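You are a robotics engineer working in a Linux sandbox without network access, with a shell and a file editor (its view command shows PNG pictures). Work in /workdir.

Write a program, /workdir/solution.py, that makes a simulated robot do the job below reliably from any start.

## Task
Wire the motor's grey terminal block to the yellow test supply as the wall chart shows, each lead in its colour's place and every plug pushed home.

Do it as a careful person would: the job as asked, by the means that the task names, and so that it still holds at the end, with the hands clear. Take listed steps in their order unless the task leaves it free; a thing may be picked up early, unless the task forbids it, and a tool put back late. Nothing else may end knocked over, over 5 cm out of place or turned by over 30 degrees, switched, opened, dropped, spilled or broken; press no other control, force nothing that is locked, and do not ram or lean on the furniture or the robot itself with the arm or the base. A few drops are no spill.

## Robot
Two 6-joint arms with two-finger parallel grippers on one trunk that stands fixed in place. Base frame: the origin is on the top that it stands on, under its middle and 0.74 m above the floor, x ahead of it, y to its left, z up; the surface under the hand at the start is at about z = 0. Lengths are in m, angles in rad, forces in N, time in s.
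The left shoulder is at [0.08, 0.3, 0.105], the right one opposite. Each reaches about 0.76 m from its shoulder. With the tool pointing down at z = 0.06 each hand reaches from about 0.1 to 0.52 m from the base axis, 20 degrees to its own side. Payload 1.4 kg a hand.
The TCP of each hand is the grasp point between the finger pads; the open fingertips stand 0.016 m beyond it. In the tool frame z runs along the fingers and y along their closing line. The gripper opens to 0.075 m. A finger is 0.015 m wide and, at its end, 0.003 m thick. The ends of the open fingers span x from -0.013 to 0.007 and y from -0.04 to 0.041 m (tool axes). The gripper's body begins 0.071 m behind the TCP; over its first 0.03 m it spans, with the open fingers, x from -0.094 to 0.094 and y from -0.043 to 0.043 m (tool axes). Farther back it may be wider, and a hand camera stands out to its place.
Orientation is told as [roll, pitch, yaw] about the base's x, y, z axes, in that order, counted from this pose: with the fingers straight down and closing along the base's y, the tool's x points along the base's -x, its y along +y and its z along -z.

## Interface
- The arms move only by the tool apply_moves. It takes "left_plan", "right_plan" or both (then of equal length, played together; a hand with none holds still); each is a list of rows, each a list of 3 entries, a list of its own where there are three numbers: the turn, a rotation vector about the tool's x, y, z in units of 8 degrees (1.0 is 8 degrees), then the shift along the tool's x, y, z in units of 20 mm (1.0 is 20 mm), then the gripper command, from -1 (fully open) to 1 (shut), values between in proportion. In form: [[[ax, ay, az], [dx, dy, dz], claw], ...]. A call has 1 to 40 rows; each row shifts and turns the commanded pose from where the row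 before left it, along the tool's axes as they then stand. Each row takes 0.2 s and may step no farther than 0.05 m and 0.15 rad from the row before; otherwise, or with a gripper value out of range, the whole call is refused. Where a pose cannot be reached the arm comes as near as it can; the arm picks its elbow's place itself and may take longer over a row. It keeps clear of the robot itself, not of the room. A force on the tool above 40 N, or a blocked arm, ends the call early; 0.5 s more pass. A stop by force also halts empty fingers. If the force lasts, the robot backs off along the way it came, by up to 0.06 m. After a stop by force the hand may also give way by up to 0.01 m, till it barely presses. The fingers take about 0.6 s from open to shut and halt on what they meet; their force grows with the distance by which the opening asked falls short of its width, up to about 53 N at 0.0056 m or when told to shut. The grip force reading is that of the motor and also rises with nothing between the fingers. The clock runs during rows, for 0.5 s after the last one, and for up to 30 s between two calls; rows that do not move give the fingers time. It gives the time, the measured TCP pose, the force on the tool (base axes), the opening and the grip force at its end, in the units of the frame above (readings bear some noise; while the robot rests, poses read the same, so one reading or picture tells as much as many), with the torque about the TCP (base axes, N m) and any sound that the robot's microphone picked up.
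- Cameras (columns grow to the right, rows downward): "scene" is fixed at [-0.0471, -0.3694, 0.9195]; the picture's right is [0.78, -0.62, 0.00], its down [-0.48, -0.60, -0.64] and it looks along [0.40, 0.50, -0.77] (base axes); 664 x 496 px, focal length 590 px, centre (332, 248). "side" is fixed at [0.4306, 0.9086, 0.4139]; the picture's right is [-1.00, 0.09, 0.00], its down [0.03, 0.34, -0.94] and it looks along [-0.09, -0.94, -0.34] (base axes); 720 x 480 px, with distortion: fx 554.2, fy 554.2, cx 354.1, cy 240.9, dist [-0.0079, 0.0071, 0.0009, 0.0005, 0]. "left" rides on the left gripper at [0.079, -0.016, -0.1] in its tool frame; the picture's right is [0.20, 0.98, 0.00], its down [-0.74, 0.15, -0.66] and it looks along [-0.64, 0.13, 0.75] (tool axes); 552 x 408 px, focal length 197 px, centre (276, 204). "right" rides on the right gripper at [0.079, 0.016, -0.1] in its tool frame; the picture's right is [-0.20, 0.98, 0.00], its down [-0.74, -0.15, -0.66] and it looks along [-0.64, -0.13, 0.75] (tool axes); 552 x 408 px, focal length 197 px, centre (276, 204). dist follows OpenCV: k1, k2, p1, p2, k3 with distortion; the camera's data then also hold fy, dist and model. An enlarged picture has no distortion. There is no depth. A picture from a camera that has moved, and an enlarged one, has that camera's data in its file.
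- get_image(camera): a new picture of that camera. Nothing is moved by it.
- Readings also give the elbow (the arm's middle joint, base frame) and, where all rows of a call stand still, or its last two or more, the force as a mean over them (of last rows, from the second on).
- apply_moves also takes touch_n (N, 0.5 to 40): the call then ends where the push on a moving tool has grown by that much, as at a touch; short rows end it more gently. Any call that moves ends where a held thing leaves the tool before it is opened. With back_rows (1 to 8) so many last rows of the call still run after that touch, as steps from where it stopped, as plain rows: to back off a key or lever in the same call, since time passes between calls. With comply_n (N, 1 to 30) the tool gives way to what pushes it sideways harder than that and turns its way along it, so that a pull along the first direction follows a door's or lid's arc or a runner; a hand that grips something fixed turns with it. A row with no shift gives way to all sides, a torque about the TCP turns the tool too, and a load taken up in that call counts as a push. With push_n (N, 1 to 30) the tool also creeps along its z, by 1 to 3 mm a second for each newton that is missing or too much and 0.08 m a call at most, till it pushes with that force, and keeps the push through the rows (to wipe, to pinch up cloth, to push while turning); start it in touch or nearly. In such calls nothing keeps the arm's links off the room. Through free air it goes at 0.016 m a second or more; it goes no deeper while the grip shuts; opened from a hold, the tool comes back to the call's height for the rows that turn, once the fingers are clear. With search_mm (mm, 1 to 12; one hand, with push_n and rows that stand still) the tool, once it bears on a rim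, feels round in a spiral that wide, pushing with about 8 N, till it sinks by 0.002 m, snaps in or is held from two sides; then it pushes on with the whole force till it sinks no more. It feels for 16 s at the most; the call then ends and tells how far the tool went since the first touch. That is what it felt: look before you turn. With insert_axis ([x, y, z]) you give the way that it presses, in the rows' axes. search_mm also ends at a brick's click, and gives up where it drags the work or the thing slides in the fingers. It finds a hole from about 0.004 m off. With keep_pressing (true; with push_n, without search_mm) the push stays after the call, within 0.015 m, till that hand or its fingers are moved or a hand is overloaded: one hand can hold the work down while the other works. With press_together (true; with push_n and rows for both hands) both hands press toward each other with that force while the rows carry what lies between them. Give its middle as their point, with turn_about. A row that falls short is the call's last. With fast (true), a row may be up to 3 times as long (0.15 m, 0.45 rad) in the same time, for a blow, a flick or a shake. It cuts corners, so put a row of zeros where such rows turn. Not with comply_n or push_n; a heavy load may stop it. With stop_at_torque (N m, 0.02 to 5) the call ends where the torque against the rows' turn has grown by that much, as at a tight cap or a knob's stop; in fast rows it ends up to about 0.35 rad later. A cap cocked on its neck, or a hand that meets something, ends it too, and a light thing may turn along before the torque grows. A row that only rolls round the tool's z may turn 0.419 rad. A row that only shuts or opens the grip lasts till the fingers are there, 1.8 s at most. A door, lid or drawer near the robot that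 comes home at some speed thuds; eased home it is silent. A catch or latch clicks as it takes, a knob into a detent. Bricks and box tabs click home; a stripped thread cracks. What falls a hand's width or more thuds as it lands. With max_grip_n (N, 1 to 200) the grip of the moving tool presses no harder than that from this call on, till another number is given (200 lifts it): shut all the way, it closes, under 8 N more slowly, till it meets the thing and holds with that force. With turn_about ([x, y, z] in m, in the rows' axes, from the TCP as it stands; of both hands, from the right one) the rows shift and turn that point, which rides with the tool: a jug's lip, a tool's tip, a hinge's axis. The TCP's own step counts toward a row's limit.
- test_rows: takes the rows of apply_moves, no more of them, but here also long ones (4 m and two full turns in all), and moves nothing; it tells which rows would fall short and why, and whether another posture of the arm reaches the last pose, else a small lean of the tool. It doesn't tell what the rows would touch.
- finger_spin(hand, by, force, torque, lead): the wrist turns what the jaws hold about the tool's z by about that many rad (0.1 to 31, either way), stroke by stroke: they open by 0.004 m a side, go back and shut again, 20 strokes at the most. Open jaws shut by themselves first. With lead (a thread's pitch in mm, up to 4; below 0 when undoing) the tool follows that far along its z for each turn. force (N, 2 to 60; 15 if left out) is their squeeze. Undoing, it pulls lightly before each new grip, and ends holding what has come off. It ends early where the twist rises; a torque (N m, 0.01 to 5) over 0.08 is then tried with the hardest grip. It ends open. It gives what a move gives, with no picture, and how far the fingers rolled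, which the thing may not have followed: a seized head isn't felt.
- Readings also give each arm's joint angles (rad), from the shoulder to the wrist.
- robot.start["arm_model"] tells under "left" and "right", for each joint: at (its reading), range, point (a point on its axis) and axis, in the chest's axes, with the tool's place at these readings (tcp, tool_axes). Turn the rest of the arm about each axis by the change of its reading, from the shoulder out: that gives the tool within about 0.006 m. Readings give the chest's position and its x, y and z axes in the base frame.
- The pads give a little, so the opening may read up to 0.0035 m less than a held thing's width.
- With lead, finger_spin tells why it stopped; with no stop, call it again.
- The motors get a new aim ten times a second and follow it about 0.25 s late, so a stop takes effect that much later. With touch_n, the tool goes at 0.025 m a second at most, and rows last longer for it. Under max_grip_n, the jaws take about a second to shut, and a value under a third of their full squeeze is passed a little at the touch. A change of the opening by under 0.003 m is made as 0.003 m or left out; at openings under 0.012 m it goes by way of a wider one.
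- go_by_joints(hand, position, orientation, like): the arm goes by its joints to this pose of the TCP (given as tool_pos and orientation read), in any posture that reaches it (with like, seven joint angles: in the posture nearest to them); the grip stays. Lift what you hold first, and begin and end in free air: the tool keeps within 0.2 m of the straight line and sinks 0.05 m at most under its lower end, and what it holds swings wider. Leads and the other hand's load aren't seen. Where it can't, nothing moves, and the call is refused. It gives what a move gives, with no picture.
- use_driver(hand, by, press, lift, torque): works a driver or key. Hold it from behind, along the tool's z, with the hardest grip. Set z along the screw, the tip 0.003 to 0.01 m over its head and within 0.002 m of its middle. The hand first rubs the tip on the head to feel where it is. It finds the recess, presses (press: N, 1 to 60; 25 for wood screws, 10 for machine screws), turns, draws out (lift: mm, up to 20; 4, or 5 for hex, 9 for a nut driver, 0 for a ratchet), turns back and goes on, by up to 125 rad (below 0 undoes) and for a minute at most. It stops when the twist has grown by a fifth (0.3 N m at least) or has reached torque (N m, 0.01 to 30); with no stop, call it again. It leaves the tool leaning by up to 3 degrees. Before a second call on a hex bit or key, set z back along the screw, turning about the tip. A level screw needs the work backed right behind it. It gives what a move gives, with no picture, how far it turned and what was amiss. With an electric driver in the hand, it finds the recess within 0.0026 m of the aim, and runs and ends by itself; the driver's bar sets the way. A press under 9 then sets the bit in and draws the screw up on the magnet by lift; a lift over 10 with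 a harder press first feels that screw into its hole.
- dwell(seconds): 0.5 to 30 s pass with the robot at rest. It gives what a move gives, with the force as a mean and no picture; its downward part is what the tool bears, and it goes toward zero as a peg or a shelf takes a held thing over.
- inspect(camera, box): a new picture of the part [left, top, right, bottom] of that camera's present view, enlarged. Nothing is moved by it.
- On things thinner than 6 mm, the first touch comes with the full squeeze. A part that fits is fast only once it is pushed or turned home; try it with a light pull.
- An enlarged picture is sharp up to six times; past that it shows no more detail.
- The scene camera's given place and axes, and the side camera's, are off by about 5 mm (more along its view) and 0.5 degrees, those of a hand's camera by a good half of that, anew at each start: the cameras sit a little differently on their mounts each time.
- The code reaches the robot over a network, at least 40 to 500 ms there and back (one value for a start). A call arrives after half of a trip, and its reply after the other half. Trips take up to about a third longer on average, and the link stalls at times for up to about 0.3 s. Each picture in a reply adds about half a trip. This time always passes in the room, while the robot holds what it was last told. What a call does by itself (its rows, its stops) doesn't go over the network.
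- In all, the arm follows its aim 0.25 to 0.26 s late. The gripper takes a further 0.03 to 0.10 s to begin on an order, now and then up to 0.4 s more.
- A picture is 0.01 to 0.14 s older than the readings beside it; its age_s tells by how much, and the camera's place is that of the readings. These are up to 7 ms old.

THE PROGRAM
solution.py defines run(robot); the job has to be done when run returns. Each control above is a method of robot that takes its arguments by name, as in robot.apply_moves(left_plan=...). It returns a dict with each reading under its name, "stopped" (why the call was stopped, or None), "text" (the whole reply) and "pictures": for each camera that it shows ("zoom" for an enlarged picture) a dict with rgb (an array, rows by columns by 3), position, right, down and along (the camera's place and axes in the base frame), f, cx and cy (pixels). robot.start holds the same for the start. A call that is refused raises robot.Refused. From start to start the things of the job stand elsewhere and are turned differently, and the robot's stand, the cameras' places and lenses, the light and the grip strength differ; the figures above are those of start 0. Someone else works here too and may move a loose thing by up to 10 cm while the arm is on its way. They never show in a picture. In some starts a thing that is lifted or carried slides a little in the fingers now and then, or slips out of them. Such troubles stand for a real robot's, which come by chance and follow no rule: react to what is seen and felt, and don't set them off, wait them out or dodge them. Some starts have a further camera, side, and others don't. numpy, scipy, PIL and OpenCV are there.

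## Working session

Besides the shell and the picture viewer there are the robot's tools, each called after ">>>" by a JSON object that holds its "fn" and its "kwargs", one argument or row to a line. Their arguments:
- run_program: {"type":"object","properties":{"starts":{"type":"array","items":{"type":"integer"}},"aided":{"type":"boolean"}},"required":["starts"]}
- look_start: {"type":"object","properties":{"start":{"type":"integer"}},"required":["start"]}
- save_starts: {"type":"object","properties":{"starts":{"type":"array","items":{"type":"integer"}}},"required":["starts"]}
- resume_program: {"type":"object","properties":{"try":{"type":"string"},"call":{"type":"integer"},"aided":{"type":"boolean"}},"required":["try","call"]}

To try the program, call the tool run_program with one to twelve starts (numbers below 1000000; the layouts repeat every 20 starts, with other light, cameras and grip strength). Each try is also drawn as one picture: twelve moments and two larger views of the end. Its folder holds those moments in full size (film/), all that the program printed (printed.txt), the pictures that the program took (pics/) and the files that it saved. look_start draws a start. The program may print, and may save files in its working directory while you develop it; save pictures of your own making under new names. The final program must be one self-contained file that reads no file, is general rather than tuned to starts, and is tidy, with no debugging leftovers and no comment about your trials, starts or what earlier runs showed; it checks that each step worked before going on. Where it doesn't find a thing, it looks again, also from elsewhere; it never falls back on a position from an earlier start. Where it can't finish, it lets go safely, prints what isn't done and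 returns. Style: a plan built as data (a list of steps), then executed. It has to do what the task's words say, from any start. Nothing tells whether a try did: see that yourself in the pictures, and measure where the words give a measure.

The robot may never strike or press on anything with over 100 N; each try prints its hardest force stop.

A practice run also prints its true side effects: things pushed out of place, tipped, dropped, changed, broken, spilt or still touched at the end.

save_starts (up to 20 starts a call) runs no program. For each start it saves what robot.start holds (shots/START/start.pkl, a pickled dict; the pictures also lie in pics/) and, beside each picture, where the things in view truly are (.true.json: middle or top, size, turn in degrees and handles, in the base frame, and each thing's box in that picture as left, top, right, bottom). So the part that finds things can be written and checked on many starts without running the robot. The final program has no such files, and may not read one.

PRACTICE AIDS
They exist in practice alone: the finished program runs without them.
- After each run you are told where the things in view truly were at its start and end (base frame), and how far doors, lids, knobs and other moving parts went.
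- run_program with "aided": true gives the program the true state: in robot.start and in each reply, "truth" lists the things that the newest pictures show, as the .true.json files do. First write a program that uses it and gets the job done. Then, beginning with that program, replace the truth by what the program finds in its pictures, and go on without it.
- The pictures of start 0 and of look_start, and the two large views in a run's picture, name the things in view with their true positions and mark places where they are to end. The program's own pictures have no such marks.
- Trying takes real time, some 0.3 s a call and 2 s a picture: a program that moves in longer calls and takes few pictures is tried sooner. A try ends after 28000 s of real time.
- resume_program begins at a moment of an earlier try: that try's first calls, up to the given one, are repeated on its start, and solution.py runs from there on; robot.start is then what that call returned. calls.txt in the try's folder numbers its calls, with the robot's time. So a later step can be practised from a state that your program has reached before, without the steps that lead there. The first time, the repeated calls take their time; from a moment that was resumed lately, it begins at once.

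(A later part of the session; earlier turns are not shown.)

```bash
cd /workdir; cat src/g_handler.py
```

```text
# ---------------------------------------------------------------------------- handling the leads

Grasp = namedtuple('Grasp', 'cost joints opening tilt')
Find = namedtuple('Find', 'plug grasp clutter crossed')
EASY, PIN_HOLD, THINNEST = 1.5, BODY_LENGTH + 0.011, 0.0003


def axes_around(axis):
    """Steep tool axes whose fingers close across this axis, and the axis' tilt in their plane."""
    first = unit(np.cross(UP, axis) + [1e-3, 0, 0])
    swing, tilt = grid(np.radians(np.arange(0, 360, 10)), np.radians(np.arange(-180, 180, 7.5)))
    y = unit(np.outer(np.cos(swing), first) + np.outer(np.sin(swing), np.cross(axis, first)))
    across = np.cross(y, axis)
    axes = stack(np.outer(np.sin(tilt), axis) + np.cos(tilt)[:, None] * across, y,
                 np.outer(np.cos(tilt), axis) - np.sin(tilt)[:, None] * across)
    steep = axes[:, 2, 2] < -0.7
    return Rotation.from_matrix(axes[steep]).as_matrix(), tilt[steep]


def spaced(points, gap, count):
    """The first points that keep this gap from one another."""
    chosen = []
    for point in points:
        if len(chosen) < count and all(np.linalg.norm((point - other)[:2]) > gap for other in chosen):
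            chosen.append(point)
    return chosen


class Handler(Worker):
    """Picks plugs up, and moves leads by their cords."""

    def __init__(self, robot, hand):
        super().__init__(robot, hand)
        self.held = self.cord_side = self.tail = None
        self.tried = defaultdict(list)

    def anchor(self, colour):
        """Where the lead is plugged in, or None."""
        names = [name for name, plugged in self.bench.plugged.items() if plugged == colour]
        return self.bench.socket(names[0]) + 0.011 * UP if names else None

    def tension(self, points, trail=0.0):
        """How far the points lie beyond what the lead easily spans, held so far from its loose end."""
        if self.tail is None:
            return np.zeros(points.shape[:-1])
        return np.maximum(np.linalg.norm(points - self.tail, axis=-1) - 0.8 * (CORD_LENGTH - trail), 0)

    def crowding(self, points, colour, reach):
        """How near the leads of other colours lie to each of the points, from 0 to 1."""
        leads = np.vstack([self.leads[other] for other in COLOURS if other != colour] + [[9, 9, 9]])
        return np.maximum(1 - cKDTree(leads[:, :2]).query(points[..., :2])[0] / reach, 0)

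    def failures(self, colour, part, points):
        """How often this part of the lead was reached for at each of the points, and still lies there."""
        return sum(np.linalg.norm((points - other)[..., :2], axis=-1) < 0.015 for other in self.tried[colour, part])

    def clutter(self, views, middle, reach):
        """The views' masks, and for each colour the points that its lead takes up."""
        paints = [paint(view, self.white, view.scale(middle)) for view in views]
        points = {colour: hull(views, [masks[colour] for masks in paints], middle, reach) for colour in COLOURS}
        return paints, {colour: some[self.bench.space(some) > 0.003] for colour, some in points.items()}

    def examine(self, colour, guess):
        """The plug near the guess with its best grasp, or None if there is no plug."""
        for count in (3, 4):
            views = self.look_around(guess, 0.055, count)
            if len(views) < 2:
                continue
            paints, clutter = self.clutter(views, guess, 0.05)
            plug, quality, sure = fit_plug(views, [masks[colour] for masks in paints], guess)
            if quality < 0.5:
                return None
            if quality > 0.66 and sure > 0.7:
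                for own in {colour, 'black'}:
                    clutter[own] = clutter[own][~np.any([plug.covers(view, clutter[own]) for view in views], 0)]
                if abs(plug.axis[2]) < 0.15 and plug.middle[2] < BODY_RADIUS + 0.006:
                    plug = Plug(np.r_[plug.middle[:2], BODY_RADIUS], unit(plug.axis * [1, 1, 0]), plug.boss)
                points = np.vstack(list(clutter.values()))
                over = from_segment(points, plug.along(0) + 0.007 * UP, plug.tip() + 0.004 * UP) < 0.006
                return Find(plug, self.plan_grasp(plug, points, HOLD), points, over.sum() > 8)
            guess = plug.middle
        return None

    def trouble_with(self, colour, find):
        """How hard the plug is to take; infinite if it has no grasp, or has resisted twice."""
        failures = self.failures(colour, 'rear', find.plug.middle)
        if not find.grasp or failures > 1:
            return np.inf
        return find.grasp.cost + 1.5 * find.crossed + 3 * find.plug.axis[2] + 2 * failures

    def find_plugs(self, colour, count):
        """The lead's loose plugs at so many of the guessed places, up to one that is easy to take."""
        known = [self.bench.socket(name) for name in self.bench.plugged]
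        finds, loose = [], 2 if self.anchor(colour) is None else 1
        for guess in self.guesses[colour][:count]:
            find = self.examine(colour, guess)
            if find and all(np.linalg.norm((find.plug.middle - other)[:2]) > 0.012 for other in known):
                known.append(find.plug.middle)
                finds.append(find)
                if len(finds) == loose or self.trouble_with(colour, find) < EASY:
                    break
        return sorted(finds, key=lambda find: self.trouble_with(colour, find))

    def best_grasp(self, point, axes, tilts, cost, clutter, openings, clear=0.0):
        """Of the tool's axes with the pads at the point, the cheapest with room for the fingers.

        Clutter within clear of their middle plane stays untouched when they shut.
        """
        arm = self.arm
        places = point - apply(axes, PAD)
        ends = stack(*grid(FINGER[0, 1:3], (-0.01, 0.01), FINGER[0, 0]))
        sunk = np.maximum(-(places[:, None] + ends @ np.swapaxes(axes, 1, 2))[..., 2].min(1), 0)
        places = places + sunk[:, None] * UP
        q = arm.inverse(places, axes)
        margin = np.minimum(arm.margin(q), arm.margin(arm.inverse(places + 0.03 * UP, axes)))
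        cost = (cost + 2 * (1 + axes[:, 2, 2]) + 2 * np.abs(axes[:, 2, 1]) + 150 * sunk
                + 5 * np.maximum(0.12 - margin, 0) + 3 * np.maximum(1.1 - q[:, 2], 0))
        best = None
        usable = np.flatnonzero((margin > 0.04) & (sunk < 0.0035))
        for k, (worse, opening) in product(usable[np.argsort(cost[usable])][:150], enumerate(openings)):
            outline = arm.outline(q[k], opening)
            room = min(self.bench.clearance(outline), outline[-len(PALM):, 2].min() - 0.012)
            local = (clutter - places[k]) @ axes[k]
            caught = np.sum(fingers_meet(local, opening, 0.0015) & (np.abs(local[:, 1]) > clear))
            total = cost[k] + 0.4 * worse + caught / 10 + 300 * max(0.005 - room, 0)
            if room > 0.0015 and caught < 28 and (best is None or total < best.cost):
                best = Grasp(total, q[k], opening, tilts[k])
        return best

    def plan_grasp(self, plug, clutter, hold):
        """How to take the plug so far from its rear, or None."""
        axes, tilts = axes_around(plug.axis)
        sideways, facing = np.abs(axes[:, :, 1] @ plug.boss), np.cross(axes[:, :, 1], plug.axis) @ plug.boss
        boss = plug.outlet() - np.outer((0, 0.004, 0.008), plug.boss) + np.sign(hold - BOSS_FROM_REAR) * 0.0024 * plug.axis
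        cost = 1.0 * fingers_meet((boss - plug.along(hold)) @ axes + PAD, 0.02, 0).any(1) * (sideways > 0.4)
        if hold == PIN_HOLD:
            return self.best_grasp(plug.along(hold), axes, tilts, 2 * cost + (tilts > 0), clutter, (0.021,))
        cost += (0.25 * np.abs(tilts - 0.26) + 1.5 * np.maximum(-1.3 - tilts, 0) + 0.8 * (1 - sideways)
                 + 3 * np.maximum(facing - 0.6, 0))
        fit = (tilts > -1.6) & (tilts < 1.85)
        return self.best_grasp(plug.along(hold), axes[fit], tilts[fit], cost[fit], clutter, (0.026, 0.021), 0.004)

    def way_up(self, q):
        """The steepest way up that keeps in the plane of the fingers."""
        closing = self.arm.forward(q)[1][:, 1]
        return unit(UP - closing[2] * closing)

    def reach_for(self, grasp):
        self.arm.grip(grasp.opening)
        self.approach(grasp.joints, 0.07 * self.way_up(grasp.joints), stop=0.03)

    def close_on(self, q):
        """From just above, bring the open fingers down to q and shut them; returns the width."""
        arm, up = self.arm, self.way_up(q)
        place, axes = arm.forward(q)
        goal = place + axes @ PAD
        arm.settle(arm.shifted(q, 0.026 * up))
        for within, above in ((0.001, 0.006), (0.0006, -0.005 if goal[2] < 0.011 else 0)):
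            arm.trim(PAD, goal, up, within)
            arm.glide(arm.line(arm.aim, up * ((goal - arm.place_of(PAD))[2] / up[2] + above), step=0.006))
        return arm.grip(0, 20)

    def rise(self, height, aside=0 * UP):
        """Lift the fingers' ends to this height."""
        q = self.arm.joints()
        lift = max(height - self.arm.place_of(PAD)[2], 0.005)
        self.arm.glide(self.arm.line(q, lift * self.way_up(q) + aside))

    def take(self, colour, find):
        """Grip the plug by its rear end."""
        arm, plug, grasp = self.arm, find.plug, find.grasp
        self.reach_for(grasp)
        view = self.camera.zoom(plug.middle, 0.035)
        seen, quality = refit_plug(view, paint(view, self.white, view.scale(plug.middle))[colour], plug)
        if quality < 0.45:
            raise Trouble('the plug has moved')
        place, axes = arm.forward(grasp.joints)
        spin = turn(2, heading(seen.axis) - heading(plug.axis))
        q = arm.inverse(seen.along(HOLD) + spin @ (place - plug.along(HOLD)), spin @ axes)
        if arm.margin(q) < 0.01:
            raise Trouble('the plug is out of reach')
        self.close_on(q)
        self.check_grip()
        arm.grip(0)
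        self.carry(colour, plug.middle)
        self.cord_side = plug.boss @ axes[:, 1]
        self.take_hold(held_plug(np.array([grasp.tilt, 0, 0, HOLD, 0])))

    def pick(self, colour, find):
        """Take the plug and lift it, drawing it from under a cord that crosses it."""
        self.tried[colour, 'rear'].append(find.plug.middle)
        self.take(colour, find)
        back = -0.045 * find.plug.axis * [1, 1, 0]
        if find.crossed and self.bench.clearance(self.arm.outline(self.arm.aim, 0.013) + back + 0.015 * UP) > 0.005:
            self.rise(find.plug.middle[2] + 0.015, back)
        self.rise(max(0.09, find.plug.middle[2] + 0.05))
        self.check_grip()
        self.tried[colour, 'rear'].pop()

    def carry(self, colour, place):
        """Note that the lead is held at its end that lay here, and where its other end is."""
        self.guesses[colour] = [guess for guess in self.guesses[colour] if np.linalg.norm((guess - place)[:2]) > 0.03]
        self.colour, self.tail = colour, self.anchor(colour)
        if self.tail is None and self.guesses[colour]:
            self.tail = self.guesses[colour][0]

    def take_hold(self, held):
        self.held = held
        self.load = np.array([held.tip(), held.along(BODY_LENGTH)])

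    def check_grip(self):
        if not 0.0095 < self.arm.reading('grip_width') < 0.0142:
            raise Trouble('the plug is not between the fingers')

    def follow_cord(self, colour, plug):
        """The lead's points and how far along it they lie from the plug, or from a loose end."""
        points, anchor = self.leads[colour], self.anchor(colour)
        if len(points) < 10:
            raise Trouble('the lead is not found')
        gaps = distance_matrix(points, points)
        steps = gaps * np.where(gaps > 0.012, 3, 1)

        def along(start):
            away = np.linalg.norm((points - start)[:, :2], axis=1)
            return away.min() + dijkstra(steps, indices=np.argmin(away))

        if plug:
            return points, along(plug.outlet())
        reach = along(points[np.argmax((gaps < 0.1).sum(1))] if anchor is None else anchor)
        return points, along(points[np.argmax(reach * (reach < 1.2 * CORD_LENGTH))])

    def plan_pinch(self, colour, guess):
        """How to take the cord near the guess, or None."""
        views = self.look_around(guess, 0.05, count=4)
        if len(views) < 2:
            return None
        clutter = self.clutter(views, guess, 0.04)[1]
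        own, grasps = clutter.pop(colour), []
        away = np.linalg.norm((own - guess) * [1, 1, 0.5], axis=1)
        for point in spaced(own[np.argsort(away)][:np.sum(away < 0.04)], 0.006, 12):
            near = own[np.linalg.norm((own - point) * [1, 1, 0.6], axis=1) < 0.009]
            middle = near.mean(0)
            spreads, ways = np.linalg.eigh(np.cov(near[:, :2].T, bias=True))
            if len(near) < 10 or spreads[0] > 0.0022 ** 2 or spreads[1] < 0.0035 ** 2:
                continue
            axis = np.r_[ways[:, 1], 0]
            others = np.vstack([*clutter.values(), own[np.abs((own - middle) @ np.cross(UP, axis)) > 0.006]])
            axes, tilts = axes_around(axis)
            cost = 20 * np.linalg.norm(middle - guess) + 4 * np.abs(axes[:, 2, 1])
            pad = np.r_[middle[:2], max(middle[2] - 0.004, BODY_RADIUS)]
            grasps.append(self.best_grasp(pad, axes, tilts, cost, others, (0.02,)))
        return min(filter(None, grasps), key=lambda grasp: grasp.cost, default=None)

    def cord_grasp(self, colour, plug):
        """How to take the cord near the plug or near a loose end, how far from that end, and where that is."""
        points, trails = self.follow_cord(colour, plug)
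        out = np.linalg.norm(points - self.arm.base, axis=1)
        cost = (10 * np.abs(trails - 0.06) + 100 * np.maximum(0.035 - trails, 0)
                + 60 * np.maximum(np.abs(out - 0.33) - 0.16, 0) + 100 * np.maximum(0.025 - self.bench.space(points), 0)
                + self.crowding(points, colour, 0.02) + self.failures(colour, 'cord', points))
        for guess in spaced(points[np.argsort(cost)], 0.03, 3):
            self.tried[colour, 'cord'].append(guess)
            grasp = self.plan_pinch(colour, guess)
            if grasp:
                trail = trails[np.argmin(np.linalg.norm(points - guess, axis=1))]
                return grasp, min(trail, CORD_LENGTH / 2), points[np.argmin(trails)]
        raise Trouble('the cord cannot be taken')

    def fetch(self, colour, finds):
        """Move a plug that cannot be taken by its rear into the open, by its pin or else by its cord."""
        for find in finds:
            grasp, trail, end = self.plan_grasp(find.plug, find.clutter, PIN_HOLD), 0.03, find.plug.middle
            if grasp and not self.failures(colour, 'pin', end):
                self.tried[colour, 'pin'].append(end)
                break
        else:
            turn_of = len(self.tried[colour, 'cord'])
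            grasp, trail, end = self.cord_grasp(colour, finds[turn_of % len(finds)].plug if finds else None)
        self.reach_for(grasp)
        if not THINNEST < self.close_on(grasp.joints) < 0.015:
            raise Trouble('the lead is not between the fingers')
        self.carry(colour, end)
        self.rise(min(trail, 0.08) + 0.08)
        self.lay_down(trail)

    def lay_down(self, trail=0.0):
        """Put down in the open the plug that is held, or that trails the fingers by so much; returns where."""
        arm, bench, colour = self.arm, self.bench, self.colour
        out, yaw, way = grid(np.arange(0.23, 0.39, 0.025), np.radians(np.arange(-90, 91, 6)), np.arange(8) * np.pi / 4)
        spots = arm.base + out[:, None] * level(yaw)
        hang = min(trail, 0.08)
        ends, above = spots + hang * level(way), spots + (hang + 0.06) * UP
        rest = np.vstack([self.leads[colour], arm.place_of(PAD)]).mean(0) if self.tail is None else self.tail
        axes = turn(2, yaw + arm.aim[5]) @ HANG
        low = 0.012 + 0 * yaw if self.held is None else np.maximum(0.012, 0.003 - axes[:, 2] @ (self.held.tip() - PAD))
        q = arm.inverse(ends + low[:, None] * UP - apply(axes, PAD), axes)
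        others = np.vstack([*self.guesses[colour], *self.tried[colour, 'rear'], *self.tried[colour, 'pin'], 9 * UP])
        cost = (40 * np.maximum(0.07 - bench.space(spots), 0) + 60 * np.maximum(0.05 - bench.space(ends), 0)
                + 3 * self.crowding(spots, colour, 0.06) + 30 * self.tension(above, trail)
                + 30 * np.maximum(0.07 - distance_matrix(spots, others).min(1), 0)
                + 3 * np.linalg.norm(spots - bench.middle(), axis=1) + np.linalg.norm(spots - arm.place_of(PAD), axis=1)
                - 0.5 * dot(level(way), unit(rest - spots)) + 20 * np.maximum(0.1 - arm.margin(q), 0))
        best = np.argmin(cost)
        self.guesses[colour].insert(0, spots[best] + BODY_RADIUS * UP)
        self.approach(q[best], above[best] - ends[best])
        self.let_go()
        return spots[best]

    def let_go(self):
        self.arm.relax()
        self.arm.grip(0.026)
        self.held, self.colour, self.load = None, None, np.zeros((0, 3))
        self.rise(max(0.09, self.arm.place_of(PAD)[2] + 0.04))

    def recover(self, snagged=False):
        """Lay down what the hand still holds, or else set it down where it is, and lift the hand.

        The end of a lead that has snagged is not taken again from where it is laid.
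        """
        arm, colour = self.arm, self.colour
        if colour and arm.reading('grip_width') > THINNEST:
            with suppress(Trouble, arm.robot.Refused):
                self.rise(0.12)
                spot = self.lay_down()
                for part in ('rear', 'rear', 'pin') * snagged:
                    self.tried[colour, part].append(spot)
                return
            with suppress(Trouble, arm.robot.Refused):
                arm.glide(arm.line(arm.joints(), -max(self.room(arm.joints(), layer=0), 0.002) * UP))
        with suppress(Trouble, arm.robot.Refused):
            self.let_go()
```

```bash
cd /workdir; cat src/f_job.py src/b_arm.py
```

```text
# ---------------------------------------------------------------------------- looking around

SURVEY_BOXES = ((38, 0, 276, 176), (276, 0, 514, 176))


class Worker:
    """An arm with its camera: moves clear of things, looks, and calibrates itself."""

    def __init__(self, robot, hand):
        self.arm = Arm(robot, hand)
        self.camera = Camera(self.arm)
        self.bench = Bench(self.arm)
        self.sightings = []
        self.tips = self.white = self.tour = None
        self.colour, self.load = None, np.zeros((0, 3))
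        self.leads, self.guesses = {}, {}
        self.arm.reply = robot.dwell(seconds=0.5)
        self.arm.jump(self.arm.joints())

    def room(self, q, opening=None, layer=0.04):
        """The distance of the hand and its load from the solids and from a layer of loose things."""
        place, axes = self.arm.forward(q)
        points = np.concatenate([self.arm.outline(q, self.arm.opening if opening is None else opening),
                                 place[..., None, :] + self.load @ np.swapaxes(axes, -1, -2)], -2)
        return np.minimum(self.bench.clearance(points), points[..., 2].min(-1) - layer)

    def travel(self, goal):
        """Go to the goal through free air: arching over what is in the way, swinging round early or late."""
        arm, start, best = self.arm, self.arm.aim, None
        wanted = min(0.03, self.room(start) - 0.002, self.room(goal) - 0.002)
        least = min(0.04, arm.margin(start), arm.margin(goal))
        share, arch = np.linspace(0, 1, 5)[:, None], np.array([0, 1, 1, 1, 0])[:, None]
        detours = product((0, 0.08, 0.16, 0.3, -0.1), (0, 0.15, 0.3, 0.5), (0, 0.5, -0.5))
        for rise, outward, early in sorted(detours, key=np.linalg.norm):
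            shares = np.clip(share + early * (1 - np.abs(2 * share - 1)) * [1, -1, -1, -1, -1, -1], 0, 1)
            knots = start + shares * (goal - start) - arch * [0, rise, outward, 0, 0, 0]
            way = np.linspace(knots[:-1], knots[1:], 4, endpoint=False)
            lack = max(wanted - self.room(way).min(), 0) + max(least - arm.margin(way).min(), 0) / 4
            if best is None or lack < best[0] - 1e-4:
                best = lack, knots
            if lack < 1e-4:
                break
        if best[0] > 0.02:
            raise Trouble('there is no free way')
        arm.play(arm.through(*best[1][1:], step=0.02 if self.colour else 0.04) + [goal])
        if np.linalg.norm(arm.pose()[0] - arm.forward(goal)[0]) > 0.04:
            raise Snag('the hand is held back')

    def viewpoints(self, target, distance, rows=(80, 120)):
        """Joints from which the target shows in the free part of the picture, and the lines of sight."""
        roll, pitch, swing, row = grid(np.radians(np.arange(-90, 91, 22.5)), np.radians(np.arange(-60, 31, 10)),
                                       np.radians([-20, 0, 20]), rows)
        offset, turned = self.camera.mount()
        slopes = self.camera.whole.slopes(stack(WIDTH / 2, row))
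        sight = unit(stack(slopes[:, 0], slopes[:, 1], 1.0)) @ turned.T
        axes = turn(2, heading(target - self.arm.base)) @ turn(1, pitch) @ turn(0, swing) @ turn(2, roll) @ HANG
        q = self.arm.inverse(target - apply(axes, offset + distance * sight), axes)
        sights = apply(axes, sight)
        usable = (self.arm.margin(q) > 0.08) & (sights[:, 2] < -0.65)
        usable[usable] = self.room(q[usable]) > 0.02
        return q[usable], sights[usable]

    def approach(self, q, shift, stop=0.0):
        """Travel to q shifted by so much, and come in straight until stop is left of the way."""
        near = self.arm.shifted(q, unit(shift) * stop)
        path = self.arm.line(near, shift - unit(shift) * stop)
        self.travel(path[-1])
        self.arm.glide(path[::-1])

    def look_at(self, target, distance, sight=-UP, square=0.0, unlike=()):
        """Bring the camera to see the target, as nearly along this line of sight as it can.

        With square, the picture's width is kept across the bench; unlike are lines of sight to keep
        away from. Returns the line of sight, or None if it did not get there.
        """
        around = target + np.vstack([0.015 * level(np.arange(6) * np.pi / 3), 0 * UP]) + 0.002 * UP
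        for stretch in (1, 1.25, 1.5, 2):
            q, sights = self.viewpoints(target, distance * stretch)
            if not len(q):
                continue
            eyes, axes = self.camera.pose(q)
            hidden = self.bench.hides(eyes[:, None], around).mean(-1)
            cost = (np.linalg.norm(sights - sight, axis=1) + 0.15 * np.linalg.norm(q - self.arm.aim, axis=1)
                    + square * np.abs(axes[:, 0, 0]) + 4 * hidden)
            for other in unlike:
                cost += 3 * np.maximum(0.6 - np.linalg.norm(sights - other, axis=1), 0)
            for best in np.argsort(cost)[:9:4]:
                with suppress(Trouble):
                    self.travel(q[best])
                    return sights[best]
        return None

    def look_around(self, target, half_height, count=3):
        """Enlarged views of the target from different sides."""
        self.arm.grip(0)
        views, sights = [], []
        for angle in heading(target - self.arm.base) + np.arange(count) * 2 * np.pi / count:
            sight = self.look_at(target, 0.2, unit(0.4 * level(angle) - UP), unlike=sights)
            if sight is not None:
                sights.append(sight)
                views.append(self.camera.zoom(target, half_height))
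        return views

    def find_row(self, row, guesses):
        """Look at the guessed places until the whole row of sockets is seen."""
        for guess in guesses:
            for aside in (0, 0.4, -0.4):
                if self.look_at(np.r_[guess[:2], row.top], 0.22, unit(np.array([0.5, aside, -1])), square=2) is None:
                    break
                view = self.camera.take((96, 0, 456, 266))
                points = dark_spots(view, row.top, row.radius)
                around = points[:, None] + 0.012 * level(np.arange(12) * np.pi / 6)
                _, green, blue = np.moveaxis(sample(blur(view.rgb, 1), view.project(around)), -1, 0)
                yellow = np.sum(blue < 0.6 * green, axis=1) >= 3
                points = points[yellow == (row is self.bench.supply)]
                gaps = np.linalg.norm(points[:, None] - points, axis=2)
                points = points[(np.abs(gaps - row.pitch) < 0.25 * row.pitch).any(1)]
                if not len(points):
                    continue
                points, guess = points[np.argsort(-points[:, 1])], points.mean(0)
                steps = np.diff(points, axis=0)
                if len(points) == row.count and np.abs(steps - steps.mean(0)).max() < 0.2 * row.pitch:
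                    row.pose = np.r_[guess, heading(steps.mean(0))]
                    return self.sight_rows(view, whole=True)
        raise Trouble('the sockets are not found')

    def find_sockets(self):
        """Find the supply's sockets where the scene camera shows yellow or else in a sweep, then the block's."""
        arm, supply = self.arm, self.bench.supply
        scene = View(arm.robot.get_image(camera='scene')['pictures']['scene'])
        self.find_row(supply, yellow_things(scene) + [arm.base + 0.35 * level(angle) for angle in (0, 0.7, -0.7)])
        self.find_row(self.bench.block, [supply.pose[:3] + step * level(supply.pose[3]) for step in (0.245, 0.2, 0.3)])

    def sight_rows(self, view, whole=False):
        """Note the sockets and holes that show where they are known, or with whole, the rows that show in full."""
        view = self.camera.placed(view)
        for row in self.bench.rows():
            spots = dark_spots(view, row.top, row.radius)
            for shift in spots - row.pose[:3] if whole else [0 * UP]:
                pairs = np.argwhere(distance_matrix(row.points() + shift, spots) < 0.3 * row.pitch)
                if not whole or len(pairs) == row.count and np.linalg.norm(shift) < 1.5 * row.pitch:
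                    self.sightings += [(row, place, view.read, view.slopes(view.project(spots[k]))) for place, k in pairs]

    def adjust(self):
        """Fit the joints' errors, the camera's mount and the rows to all sightings."""
        arm, camera, rows = self.arm, self.camera, self.bench.rows()
        owners, places, reads, slopes = zip(*self.sightings)
        firsts = np.cumsum([0] + [row.count for row in rows])
        index = [firsts[rows.index(row)] + place for row, place in zip(owners, places)]
        reads, slopes = np.array(reads), np.array(slopes)
        spread = np.r_[0.002, [0.05] * 5, [0.01] * 4, [0.003] * 3, [0.006] * 3]
        usual = np.r_[USUAL_ERRORS, np.zeros(6)]
        before = np.array([row.pose for row in rows])
        before[:, 2] = [row.top for row in rows]

        def misses(x):
            poses = x[16:].reshape(-1, 4)
            points = np.vstack([row.points(pose) for row, pose in zip(rows, poses)])[index]
            place, axes = camera.pose(reads + arm.error(reads, x[:10]), x[10:16])
            local = np.einsum('ni,nij->nj', points - place, axes)
            parts = [(local[:, :2] - slopes * local[:, 2:]) / 0.0006, (x[:16] - usual) / spread,
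                     (poses - before) / [0.05, 0.05, 0.0004, 0.3]]
            if self.tips is not None:
                offset, turned = camera.mount(x[10:16])
                local = (FINGERTIPS - offset) @ turned
                parts.append((local[:, :2] - self.tips * local[:, 2:]) / 0.0003)
            return np.concatenate([part.ravel() for part in parts])

        guess = np.r_[arm.errors, camera.errors, before.ravel()]
        x = least_squares(misses, guess, loss='soft_l1', f_scale=2, x_scale=0.01).x
        asked = arm.aim - arm.error(arm.aim - arm.error(arm.aim))
        arm.errors, camera.errors = x[:10], x[10:16]
        arm.aim = asked + arm.error(asked)
        for row, pose in zip(rows, x[16:].reshape(-1, 4)):
            row.pose = pose
        return 0.0006 * np.median(np.abs(misses(x)[:slopes.size]))

    def calibrate(self):
        """See the sockets from many postures, and the fingertips with them."""
        targets = [self.bench.socket(name) for name in ('N', 'F2', 'B2')]
        options = np.vstack([self.viewpoints(target, distance, rows=(100,))[0]
                             for target in targets for distance in (0.18, 0.25)])
        chosen = [self.arm.aim]
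        for _ in range(12):
            gaps = np.linalg.norm((options[:, None] - np.array(chosen)) * [2, 1, 1, 1, 1, 0.5], axis=2)
            chosen.append(options[np.argmax(gaps.min(1))])
        views, left = [], chosen[1:]
        while left:
            with suppress(Trouble):
                self.travel(left.pop(np.argmin([np.abs(q - self.arm.aim).max() for q in left])))
                views.append(self.camera.take(WIDE_BOX))
                self.sight_rows(views[-1], whole=True)
                self.adjust()
        self.tips = fingertips(views)
        for _ in range(2):
            self.adjust()
            self.sightings = []
            for view in views:
                self.sight_rows(view)
            if len({sighting[:2] for sighting in self.sightings}) < len(SOCKETS):
                raise Trouble('not all sockets are seen')
        if self.adjust() > 0.0015:
            raise Trouble('the pictures of the sockets do not agree')
        self.white = self.bench.white([self.camera.placed(view) for view in views])

    def survey_poses(self, ground):
        """A few postures from which all these points on the bench are seen well."""
        arm = self.arm
        yaw, out, high, pitch, roll = grid(np.radians(np.arange(-135, 136, 15)), np.arange(0.1, 0.5, 0.08),
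                                           (0.14, 0.2), np.radians([-45, -25, 0, 20]), np.radians([-80, 0, 80]))
        q = arm.inverse(arm.base + out[:, None] * level(yaw) + np.outer(high, UP),
                        turn(2, yaw) @ turn(1, pitch) @ turn(2, roll) @ HANG)
        q = q[arm.margin(q) > 0.08]
        q = q[self.room(q, 0) > 0.035]
        place, axes = self.camera.pose(q)
        way = ground - place[:, None]
        local = way @ axes
        pixels = self.camera.whole.centre + self.camera.whole.focal * local[..., :2] / np.maximum(local[..., 2:], 1e-3)
        seen = (np.abs(pixels - [276, 88]) < [225, 78]).all(-1) & (local[..., 2] > 0)
        seen &= ~self.bench.hides(place[:, None], ground)
        quality = seen * np.clip((-unit(way)[..., 2] - 0.5) / 0.25, 0, 1) * np.clip((0.45 - local[..., 2]) / 0.12, 0, 1)
        poses, covered = [], np.zeros(len(ground))
        while True:
            gains = np.maximum(quality - covered, 0).sum(1)
            if gains.max() < 0.015 * len(ground):
                return sorted(poses, key=lambda joints: joints[0])
            poses.append(q[np.argmax(gains)])
            covered = np.maximum(covered, quality[np.argmax(gains)])

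    def survey(self):
        """Look over the bench; note where the leads lie and, the likeliest first, where plugs may."""
        bench = self.bench
        if self.tour is None:
            ground = bench.middle() + stack(*grid(np.arange(-0.22, 0.22, 0.025), np.arange(-0.38, 0.36, 0.025)), 0.005)
            self.tour = self.survey_poses(ground[bench.space(ground) > 0.01])
        if abs(self.tour[-1][0] - self.arm.aim[0]) < abs(self.tour[0][0] - self.arm.aim[0]):
            self.tour.reverse()
        self.arm.jump(self.arm.aim)
        self.arm.grip(0)
        views = []
        for q in self.tour:
            with suppress(Trouble):
                self.travel(q)
                views += [self.camera.take(box) for box in SURVEY_BOXES]
        paints = [paint(view, self.white, view.focal / 0.27) for view in views]
        for colour in COLOURS:
            lead, fits = [], []
            for view, masks in zip(views, paints):
                rows, columns = np.nonzero(blur(masks[colour], 1.5)[::4, ::4] > 0.75)
                points = view.at_height(4.0 * stack(columns, rows), 0.004)
                lead.append(points[self.seen_well(view, points)])
                points = lumps(view, masks[colour], 0.008, 0.0038, 0.011)
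                fits += [fit_plug([view], [masks[colour]], point) for point in points[self.seen_well(view, points)]]
            self.leads[colour] = np.unique(np.round(np.vstack(lead) / 0.004), axis=0) * 0.004
            self.guesses[colour] = []
            for plug, quality, sure in sorted(fits, key=lambda fit: -fit[1] - 0.05 * min(fit[2], 2)):
                if quality > 0.55 and all(np.linalg.norm((plug.middle - other)[:2]) > 0.018
                                          for other in self.guesses[colour]):
                    self.guesses[colour].append(plug.middle)
        return views, paints

    def seen_well(self, view, points):
        steep = unit(view.place - points)[:, 2] > 0.5
        return steep & self.bench.on_bench(points) & self.bench.shows(view, points)

    def find_racks(self):
        """Find the wooden racks in a survey, and take their holes into the calibration."""
        views, paints = self.survey()
        bench, masks = self.bench, [blur(masks['wood'], 2) for masks in paints]
        points = [lumps(view, mask, RACK_TOP, 0.008, 0.025) for view, mask in zip(views, masks)]
        points = np.vstack([some[self.seen_well(view, some)] for view, some in zip(views, points)])
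        fits = []
        while len(points):
            fits.append(fit_rack(views, masks, points[0]))
            pose = fits[-1][0]
            points = points[1:][Solid(pose, pose[3], RACK_LENGTH, RACK_WIDTH, RACK_TOP).distance(points[1:]) > 0.02]
        for pose, quality in sorted(fits, key=lambda fit: -fit[1]):
            if quality > 0.68 and all(np.linalg.norm(pose[:2] - rack.pose[:2]) > 0.1 for rack in bench.racks):
                bench.racks.append(Row(4, RACK_PITCH, RACK_TOP, RACK_HOLE))
                bench.racks[-1].pose = pose
        for rack in bench.racks:
            for view in self.look_around(rack.pose[:3], 0.075, count=4):
                self.sight_rows(view)
        self.adjust()
        for rack in bench.racks:
            rack.proven = len({place for row, place, *_ in self.sightings if row is rack}) > 1
        if not any(rack.proven for rack in bench.racks):
            raise Trouble('no rack is found')

    def withdraw(self):
        self.travel(rest_pose(self.arm, 0))


def yellow_things(view):
    """Roughly where the view shows yellow things on the bench, the largest first."""
    hue, saturation, value = cv2.split(cv2.cvtColor(cv2.GaussianBlur(view.rgb, (0, 0), 1), cv2.COLOR_RGB2HSV))
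    yellow = np.uint8((hue >= 17) & (hue <= 35) & (saturation > 150) & (value > 60))
    _, _, stats, middles = cv2.connectedComponentsWithStats(cv2.morphologyEx(yellow, cv2.MORPH_OPEN, np.ones((5, 5))))
    points = view.at_height(middles[1:][np.argsort(-stats[1:, cv2.CC_STAT_AREA])], 0.7 * SUPPLY_TOP)
    return [point for point in points if 0.2 < point[0] < 0.6 and abs(point[1]) < 0.8]


def rest_pose(arm, yaw):
    """The joints with the hand drawn back and up, turned so far to its own side."""
    yaw *= arm.side
    return arm.inverse(arm.base + 0.22 * level(yaw) + 0.2 * UP, turn(2, yaw) @ turn(1, -0.4) @ HANG)


# ---------------------------------------------------------------------------- the arm

HANG = np.diag([-1.0, 1.0, -1.0])
SHOULDER, UPPER_ARM = np.array([0.02, 0, 0.105]), np.array([0, 0, 0.264])
FOREARM, WRIST_LINK = np.array([0.245, 0, 0.06]), np.array([0, 0, -0.074])
WRIST_TO_TCP = np.array([0.044, 0, 0.1663])
LOWEST = np.array([-2.58, -1.536, 0.035, -1.536, -1.536, -2.059])
HIGHEST = np.array([2.58, 2.059, 3.054, 1.536, 1.536, 2.059])
STIFFNESS = np.array([80.0, 80, 80, 10, 10, 10])
FRICTION = np.array([5, 13, 9, 10, 9, 7]) / 1000
SHAKE = np.outer([1.8, -1.6, 1.3, -1.1, 0.9, -0.7, 0.4, 0], FRICTION * [1, 1, -1, 1, -1, 1])
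USUAL_ERRORS = np.r_[np.zeros(6), 0.02, 0, 0.03, 0.01]
OPEN = 0.075
FINGER = np.array([  # along a finger from its end: z, the lowest and the highest x, and the thickness
    (0.016, -0.005, 0.007, 0.003), (0.004, -0.017, 0.007, 0.005), (-0.008, -0.029, 0.008, 0.007),
    (-0.022, -0.043, 0.009, 0.011), (-0.036, -0.06, 0.011, 0.016), (-0.046, -0.096, 0.012, 0.018)])
PALM = np.vstack([stack(*grid(np.linspace(-0.096, 0.012, 5), np.linspace(-0.045, 0.045, 5), -0.062)),
                  stack(*grid((0.05, 0.094), (-0.03, 0, 0.03), -0.09))])
BULK = np.array([  # balls that the robot keeps off its own body: x, y, z in the tool frame, and the radius
    (0, 0.02, 0.004, 0.008), (0, -0.02, 0.004, 0.008), (-0.067, 0.043, -0.065, 0.03), (-0.067, -0.043, -0.065, 0.03),
    (-0.004, 0.053, -0.056, 0.014), (-0.004, -0.053, -0.056, 0.014), (-0.056, 0, -0.159, 0.042),
    (0.084, -0.02, -0.107, 0.018)])
TRUNK = ((np.array([0.025, 0, 0]), np.array([-0.127, 0, 0.4]), 0.033),  # its pole and foot: two ends and a radius
         (np.array([-0.019, 0, 0]), np.array([-0.019, 0, 0.029]), 0.072))


def finger_profile(z):
    return [np.interp(-z, -FINGER[:, 0], column) for column in FINGER.T[1:]]


def fingers_meet(points, opening, spare):
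    """Which of the points, in the tool frame, lie between or in the fingers."""
    x, y, z = np.moveaxis(points, -1, 0)
    low, high, thickness = finger_profile(z)
    return (x > low - spare) & (x < high + spare) & (np.abs(y) < opening / 2 + thickness + spare) & (z < 0.016 + spare)


class Arm:
    """One arm. Joints and poses are true ones; the calibration links them to the readings."""

    def __init__(self, robot, hand):
        self.robot, self.hand = robot, hand
        self.side = 1 if hand == 'left' else -1
        self.base = np.array([0.06, 0.3 * self.side, 0])
        self.errors, self.bias = USUAL_ERRORS, np.zeros(6)
        self.reply = robot.start
        self.aim = None
        self.opening = OPEN
        self.heard = Counter()

    def links(self, q):
        """The elbow, the wrist's two joints and the tool's axes."""
        plane = turn(2, q[..., 0])
        elbow = self.base + apply(plane, SHOULDER + apply(turn(1, q[..., 1]), UPPER_ARM))
        knuckle = elbow + apply(plane @ turn(1, q[..., 1] + q[..., 2] - np.pi / 2), FOREARM)
        bent = plane @ turn(1, q[..., 1:4].sum(-1) - np.pi)
        axes = bent @ turn(0, q[..., 4]) @ turn(2, q[..., 5]) @ HANG
        return elbow, knuckle, knuckle + apply(bent, WRIST_LINK), axes

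    def forward(self, q):
        wrist, axes = self.links(q)[2:]
        return wrist + apply(axes, WRIST_TO_TCP), axes

    def inverse(self, place, axes):
        """The joints for a pose; the elbow is straight where it is out of reach."""
        wrist = place - apply(axes, WRIST_TO_TCP) - self.base
        yaw = heading(wrist)
        local = turn(2, -yaw) @ axes @ HANG
        pitch = np.arctan2(local[..., 0, 2], local[..., 2, 2])
        out = np.hypot(wrist[..., 0], wrist[..., 1]) - WRIST_LINK[2] * np.sin(pitch) - SHOULDER[0]
        high = wrist[..., 2] - WRIST_LINK[2] * np.cos(pitch) - SHOULDER[2]
        upper, fore, span = UPPER_ARM[2], np.linalg.norm(FOREARM), np.hypot(out, high)
        cosines = np.array([(upper ** 2 + span ** 2 - fore ** 2) / (2 * upper * span),
                            (span ** 2 - upper ** 2 - fore ** 2) / (2 * upper * fore)]).clip(-1, 1)
        shoulder = np.arctan2(out, high) - np.arccos(cosines[0])
        elbow = np.arctan2(FOREARM[2], FOREARM[0]) + np.arccos(cosines[1])
        return stack(yaw, shoulder, elbow, pitch + np.pi - shoulder - elbow,
                     np.arcsin(np.clip(-local[..., 1, 2], -1, 1)),
                     np.arctan2(local[..., 1, 0], local[..., 1, 1]))

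    def error(self, q, errors=None):
        """True minus read joints: an offset for each, and a sag under the arm's weight."""
        errors = self.errors if errors is None else errors
        elbow, knuckle, wrist, axes = self.links(q)
        out, palm = level(q[..., 0]), wrist + 0.07 * axes[..., 2]
        levers = stack(0.0, dot(elbow + knuckle - 2 * self.base, out) / 2, dot(knuckle - elbow, out),
                       dot(palm - knuckle, out), dot(wrist - palm, np.cross(UP, out)), 0.0)
        return errors[:6] + levers * np.r_[0, errors[6:], 0]

    def margin(self, q):
        """How far the joints are from their ends, from a straight elbow and from a touch of the body (rad)."""
        read = q - self.error(q)
        elbow, _, wrist, axes = self.links(read)
        shoulder = self.base + apply(turn(2, read[..., 0]), SHOULDER)
        balls = wrist[..., None, :] + (WRIST_TO_TCP + BULK[:, :3] * [1, self.side, 1]) @ np.swapaxes(axes, -1, -2)
        gap = np.min([(from_segment(balls, start, end) - radius - BULK[:, 3]).min(-1) for start, end, radius in (
            (self.base, shoulder, 0.047), (shoulder, elbow, 0.041), *TRUNK)], 0)
        ends = np.minimum(read - LOWEST, HIGHEST - read).min(-1)
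        return np.min([ends, read[..., 2] - 0.5, 10 * (gap - 0.004)], 0)

    def jacobian(self, q, point):
        place, axes = self.forward(q + np.vstack([np.zeros(6), 1e-5 * np.eye(6)]))
        moved = place + apply(axes, point)
        return (moved[1:] - moved[0]).T / 1e-5

    def outline(self, q, opening):
        """Points on the hand's surface, in the base frame."""
        z, share, side = grid((0.016, 0.01, 0.004, -0.002, -0.008, -0.022, -0.036, -0.046), (0, 0.5, 1), (-1, 1))
        low, high, thickness = finger_profile(z)
        points = np.vstack([stack(low + share * (high - low), side * (opening / 2 + thickness), z), PALM])
        place, axes = self.forward(q)
        return place[..., None, :] + points @ np.swapaxes(axes, -1, -2)

    def reading(self, name):
        return self.reply[f'{self.hand}_{name}']

    def read_pose(self):
        axes = Rotation.from_euler('xyz', self.reading('orientation')).as_matrix() @ HANG
        return np.array(self.reading('tool_pos')), axes

    def joints(self):
        read = self.inverse(*self.read_pose())
        return read + self.error(read)

    def pose(self):
        return self.forward(self.joints())

    def command(self, q):
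        """The pose to ask for so that the joints truly come to q."""
        return self.forward(q - self.error(q - self.error(q)) - self.bias)

    def jump(self, q):
        """Go to q by the joints; the commanded pose is known afresh from there."""
        place, axes = self.command(q)
        angles = Rotation.from_matrix(axes @ HANG).as_euler('xyz')
        self.reply = self.robot.go_by_joints(
            hand=self.hand, position=place.tolist(), orientation=angles.tolist())
        self.aim = q

    def rows(self, path):
        places, axes = self.command(np.vstack([self.aim, *path]))
        back = np.swapaxes(axes[:-1], -1, -2)
        turns = to_vector(back @ axes[1:]) / np.radians(8)
        shifts = apply(back, np.diff(places, axis=0)) / 0.02
        claw = float(1 - 2 * self.opening / OPEN)
        return [[a.tolist(), b.tolist(), claw] for a, b in zip(turns, shifts)]

    def play(self, path, **options):
        """Run through these joints, one row each, listening for plugs that go in or come out."""
        for first in range(0, len(path), 40):
            part = path[first:first + 40]
            self.reply = self.robot.apply_moves(**{f'{self.hand}_plan': self.rows(part)}, **options)
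            self.aim = part[-1]
            self.heard.update(sound for sound in ('snap', 'pop') if sound in self.reply['text'])
            if self.reply['stopped'] or 'out of reach' in self.reply['text']:
                reason = self.reply['stopped'] or 'out of reach'
                self.aim = self.joints()
                with suppress(self.robot.Refused):
                    self.jump(self.aim)
                raise Trouble(f'the arm stopped: {reason}')

    def through(self, *goals, step=0.04, start=None):
        """A path through the goals, straight in the joints, with rows of at most step."""
        path, last = [], self.aim if start is None else start
        for goal in goals:
            places, axes = self.forward(np.linspace(last, goal, 17))
            shift = np.linalg.norm(np.diff(places, axis=0), axis=1).max()
            spin = np.linalg.norm(to_vector(np.swapaxes(axes[:-1], 1, 2) @ axes[1:]), axis=1).max()
            count = int(16 * max(shift / step, spin / 0.14)) + 1
            path += list(np.linspace(last, goal, count + 1)[1:])
            last = goal
        return path

    def shifted(self, q, shift):
        """The joints with the tool shifted; it leans outward as far as the wrist needs."""
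        place, axes = self.forward(q)
        leans = np.array([0] + [sign * angle for angle in np.arange(0.05, 0.8, 0.05) for sign in (-1, 1)])
        plane = turn(2, q[0])
        options = self.inverse(place + shift, plane @ turn(1, leans) @ plane.T @ axes)
        usable = np.flatnonzero(self.margin(options) > 0.02)
        if not usable.size:
            raise Trouble('the way is out of reach')
        return options[usable[0]]

    def line(self, q, shift, step=0.02):
        """A straight path that begins at q."""
        count = int(np.linalg.norm(shift) / 0.02) + 1
        goals = [self.shifted(q, shift * (k + 1) / count) for k in range(count)]
        return [q] + self.through(*goals, step=step, start=q)

    def settle(self, q):
        """Go to q with a fading shake, which frees the joints of their friction and shows their bias."""
        for _ in range(2):
            self.play(self.through(q + SHAKE[0], step=0.02) + list(q + SHAKE[1:]))
            change = np.clip(self.joints() - q + self.bias, -0.03, 0.03) - self.bias
            self.bias, self.aim = self.bias + change, q + change
            if np.all(np.abs(change) < 0.7 * FRICTION):
                break

    def glide(self, path, load=0.0):
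        """Run through a path, leading each joint by its friction and by this load (N m)."""
        steps = np.diff([2 * path[0] - path[1], *path], axis=0)
        lead = FRICTION * np.tanh(8 * steps / (np.abs(steps).max(1, keepdims=True) + 1e-9))
        self.play(self.through(*(path + lead + load / STIFFNESS)))

    def place_of(self, point):
        place, axes = self.pose()
        return place + axes @ point

    def relax(self):
        """Ask for the joints as they are, so that the arm pushes on nothing."""
        self.play(self.through(self.joints()))

    def trim(self, point, goal, way=None, within=0.0005):
        """Bend the wrist until a point of the tool would come to the goal by going on this way.

        Without a way, it is the one that the shoulder alone gives. Tells whether it had to.
        """
        for count in range(7):
            q = self.joints()
            rates = self.jacobian(q, point)
            rates = stack(rates[:, 3], rates[:, 4], rates[:, 1] if way is None else way)
            bend = np.linalg.solve(rates, goal - self.place_of(point))[:2]
            wanted = np.abs(bend) * np.linalg.norm(rates[:, :2], axis=0) > within
            if not wanted.any() or np.abs(bend).max() > 0.15:
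                break
            lead = np.sign(bend) * np.maximum(np.sign(bend) * (self.aim - q)[3:5], 0.6 * FRICTION[3:5])
            q[3:5] += wanted * (bend + lead)
            self.play([q])
        self.relax()
        return count > 0

    def nod(self, point, height, tries=3):
        """Bring a point of the tool to this height by the shoulder alone."""
        for _ in range(tries):
            q, miss = self.joints(), height - self.place_of(point)[2]
            if abs(miss) < 0.002:
                break
            change = miss / self.jacobian(q, point)[2, 1]
            goal = self.aim.copy()
            goal[1] = q[1] + change + np.sign(change) * max(np.sign(change) * (self.aim - q)[1], FRICTION[1])
            self.play(self.through(goal, step=0.005) + [goal])

    def grip(self, opening, force=200):
        self.opening = opening
        self.play([self.aim] * 2, max_grip_n=force)
        return self.reading('grip_width')
```

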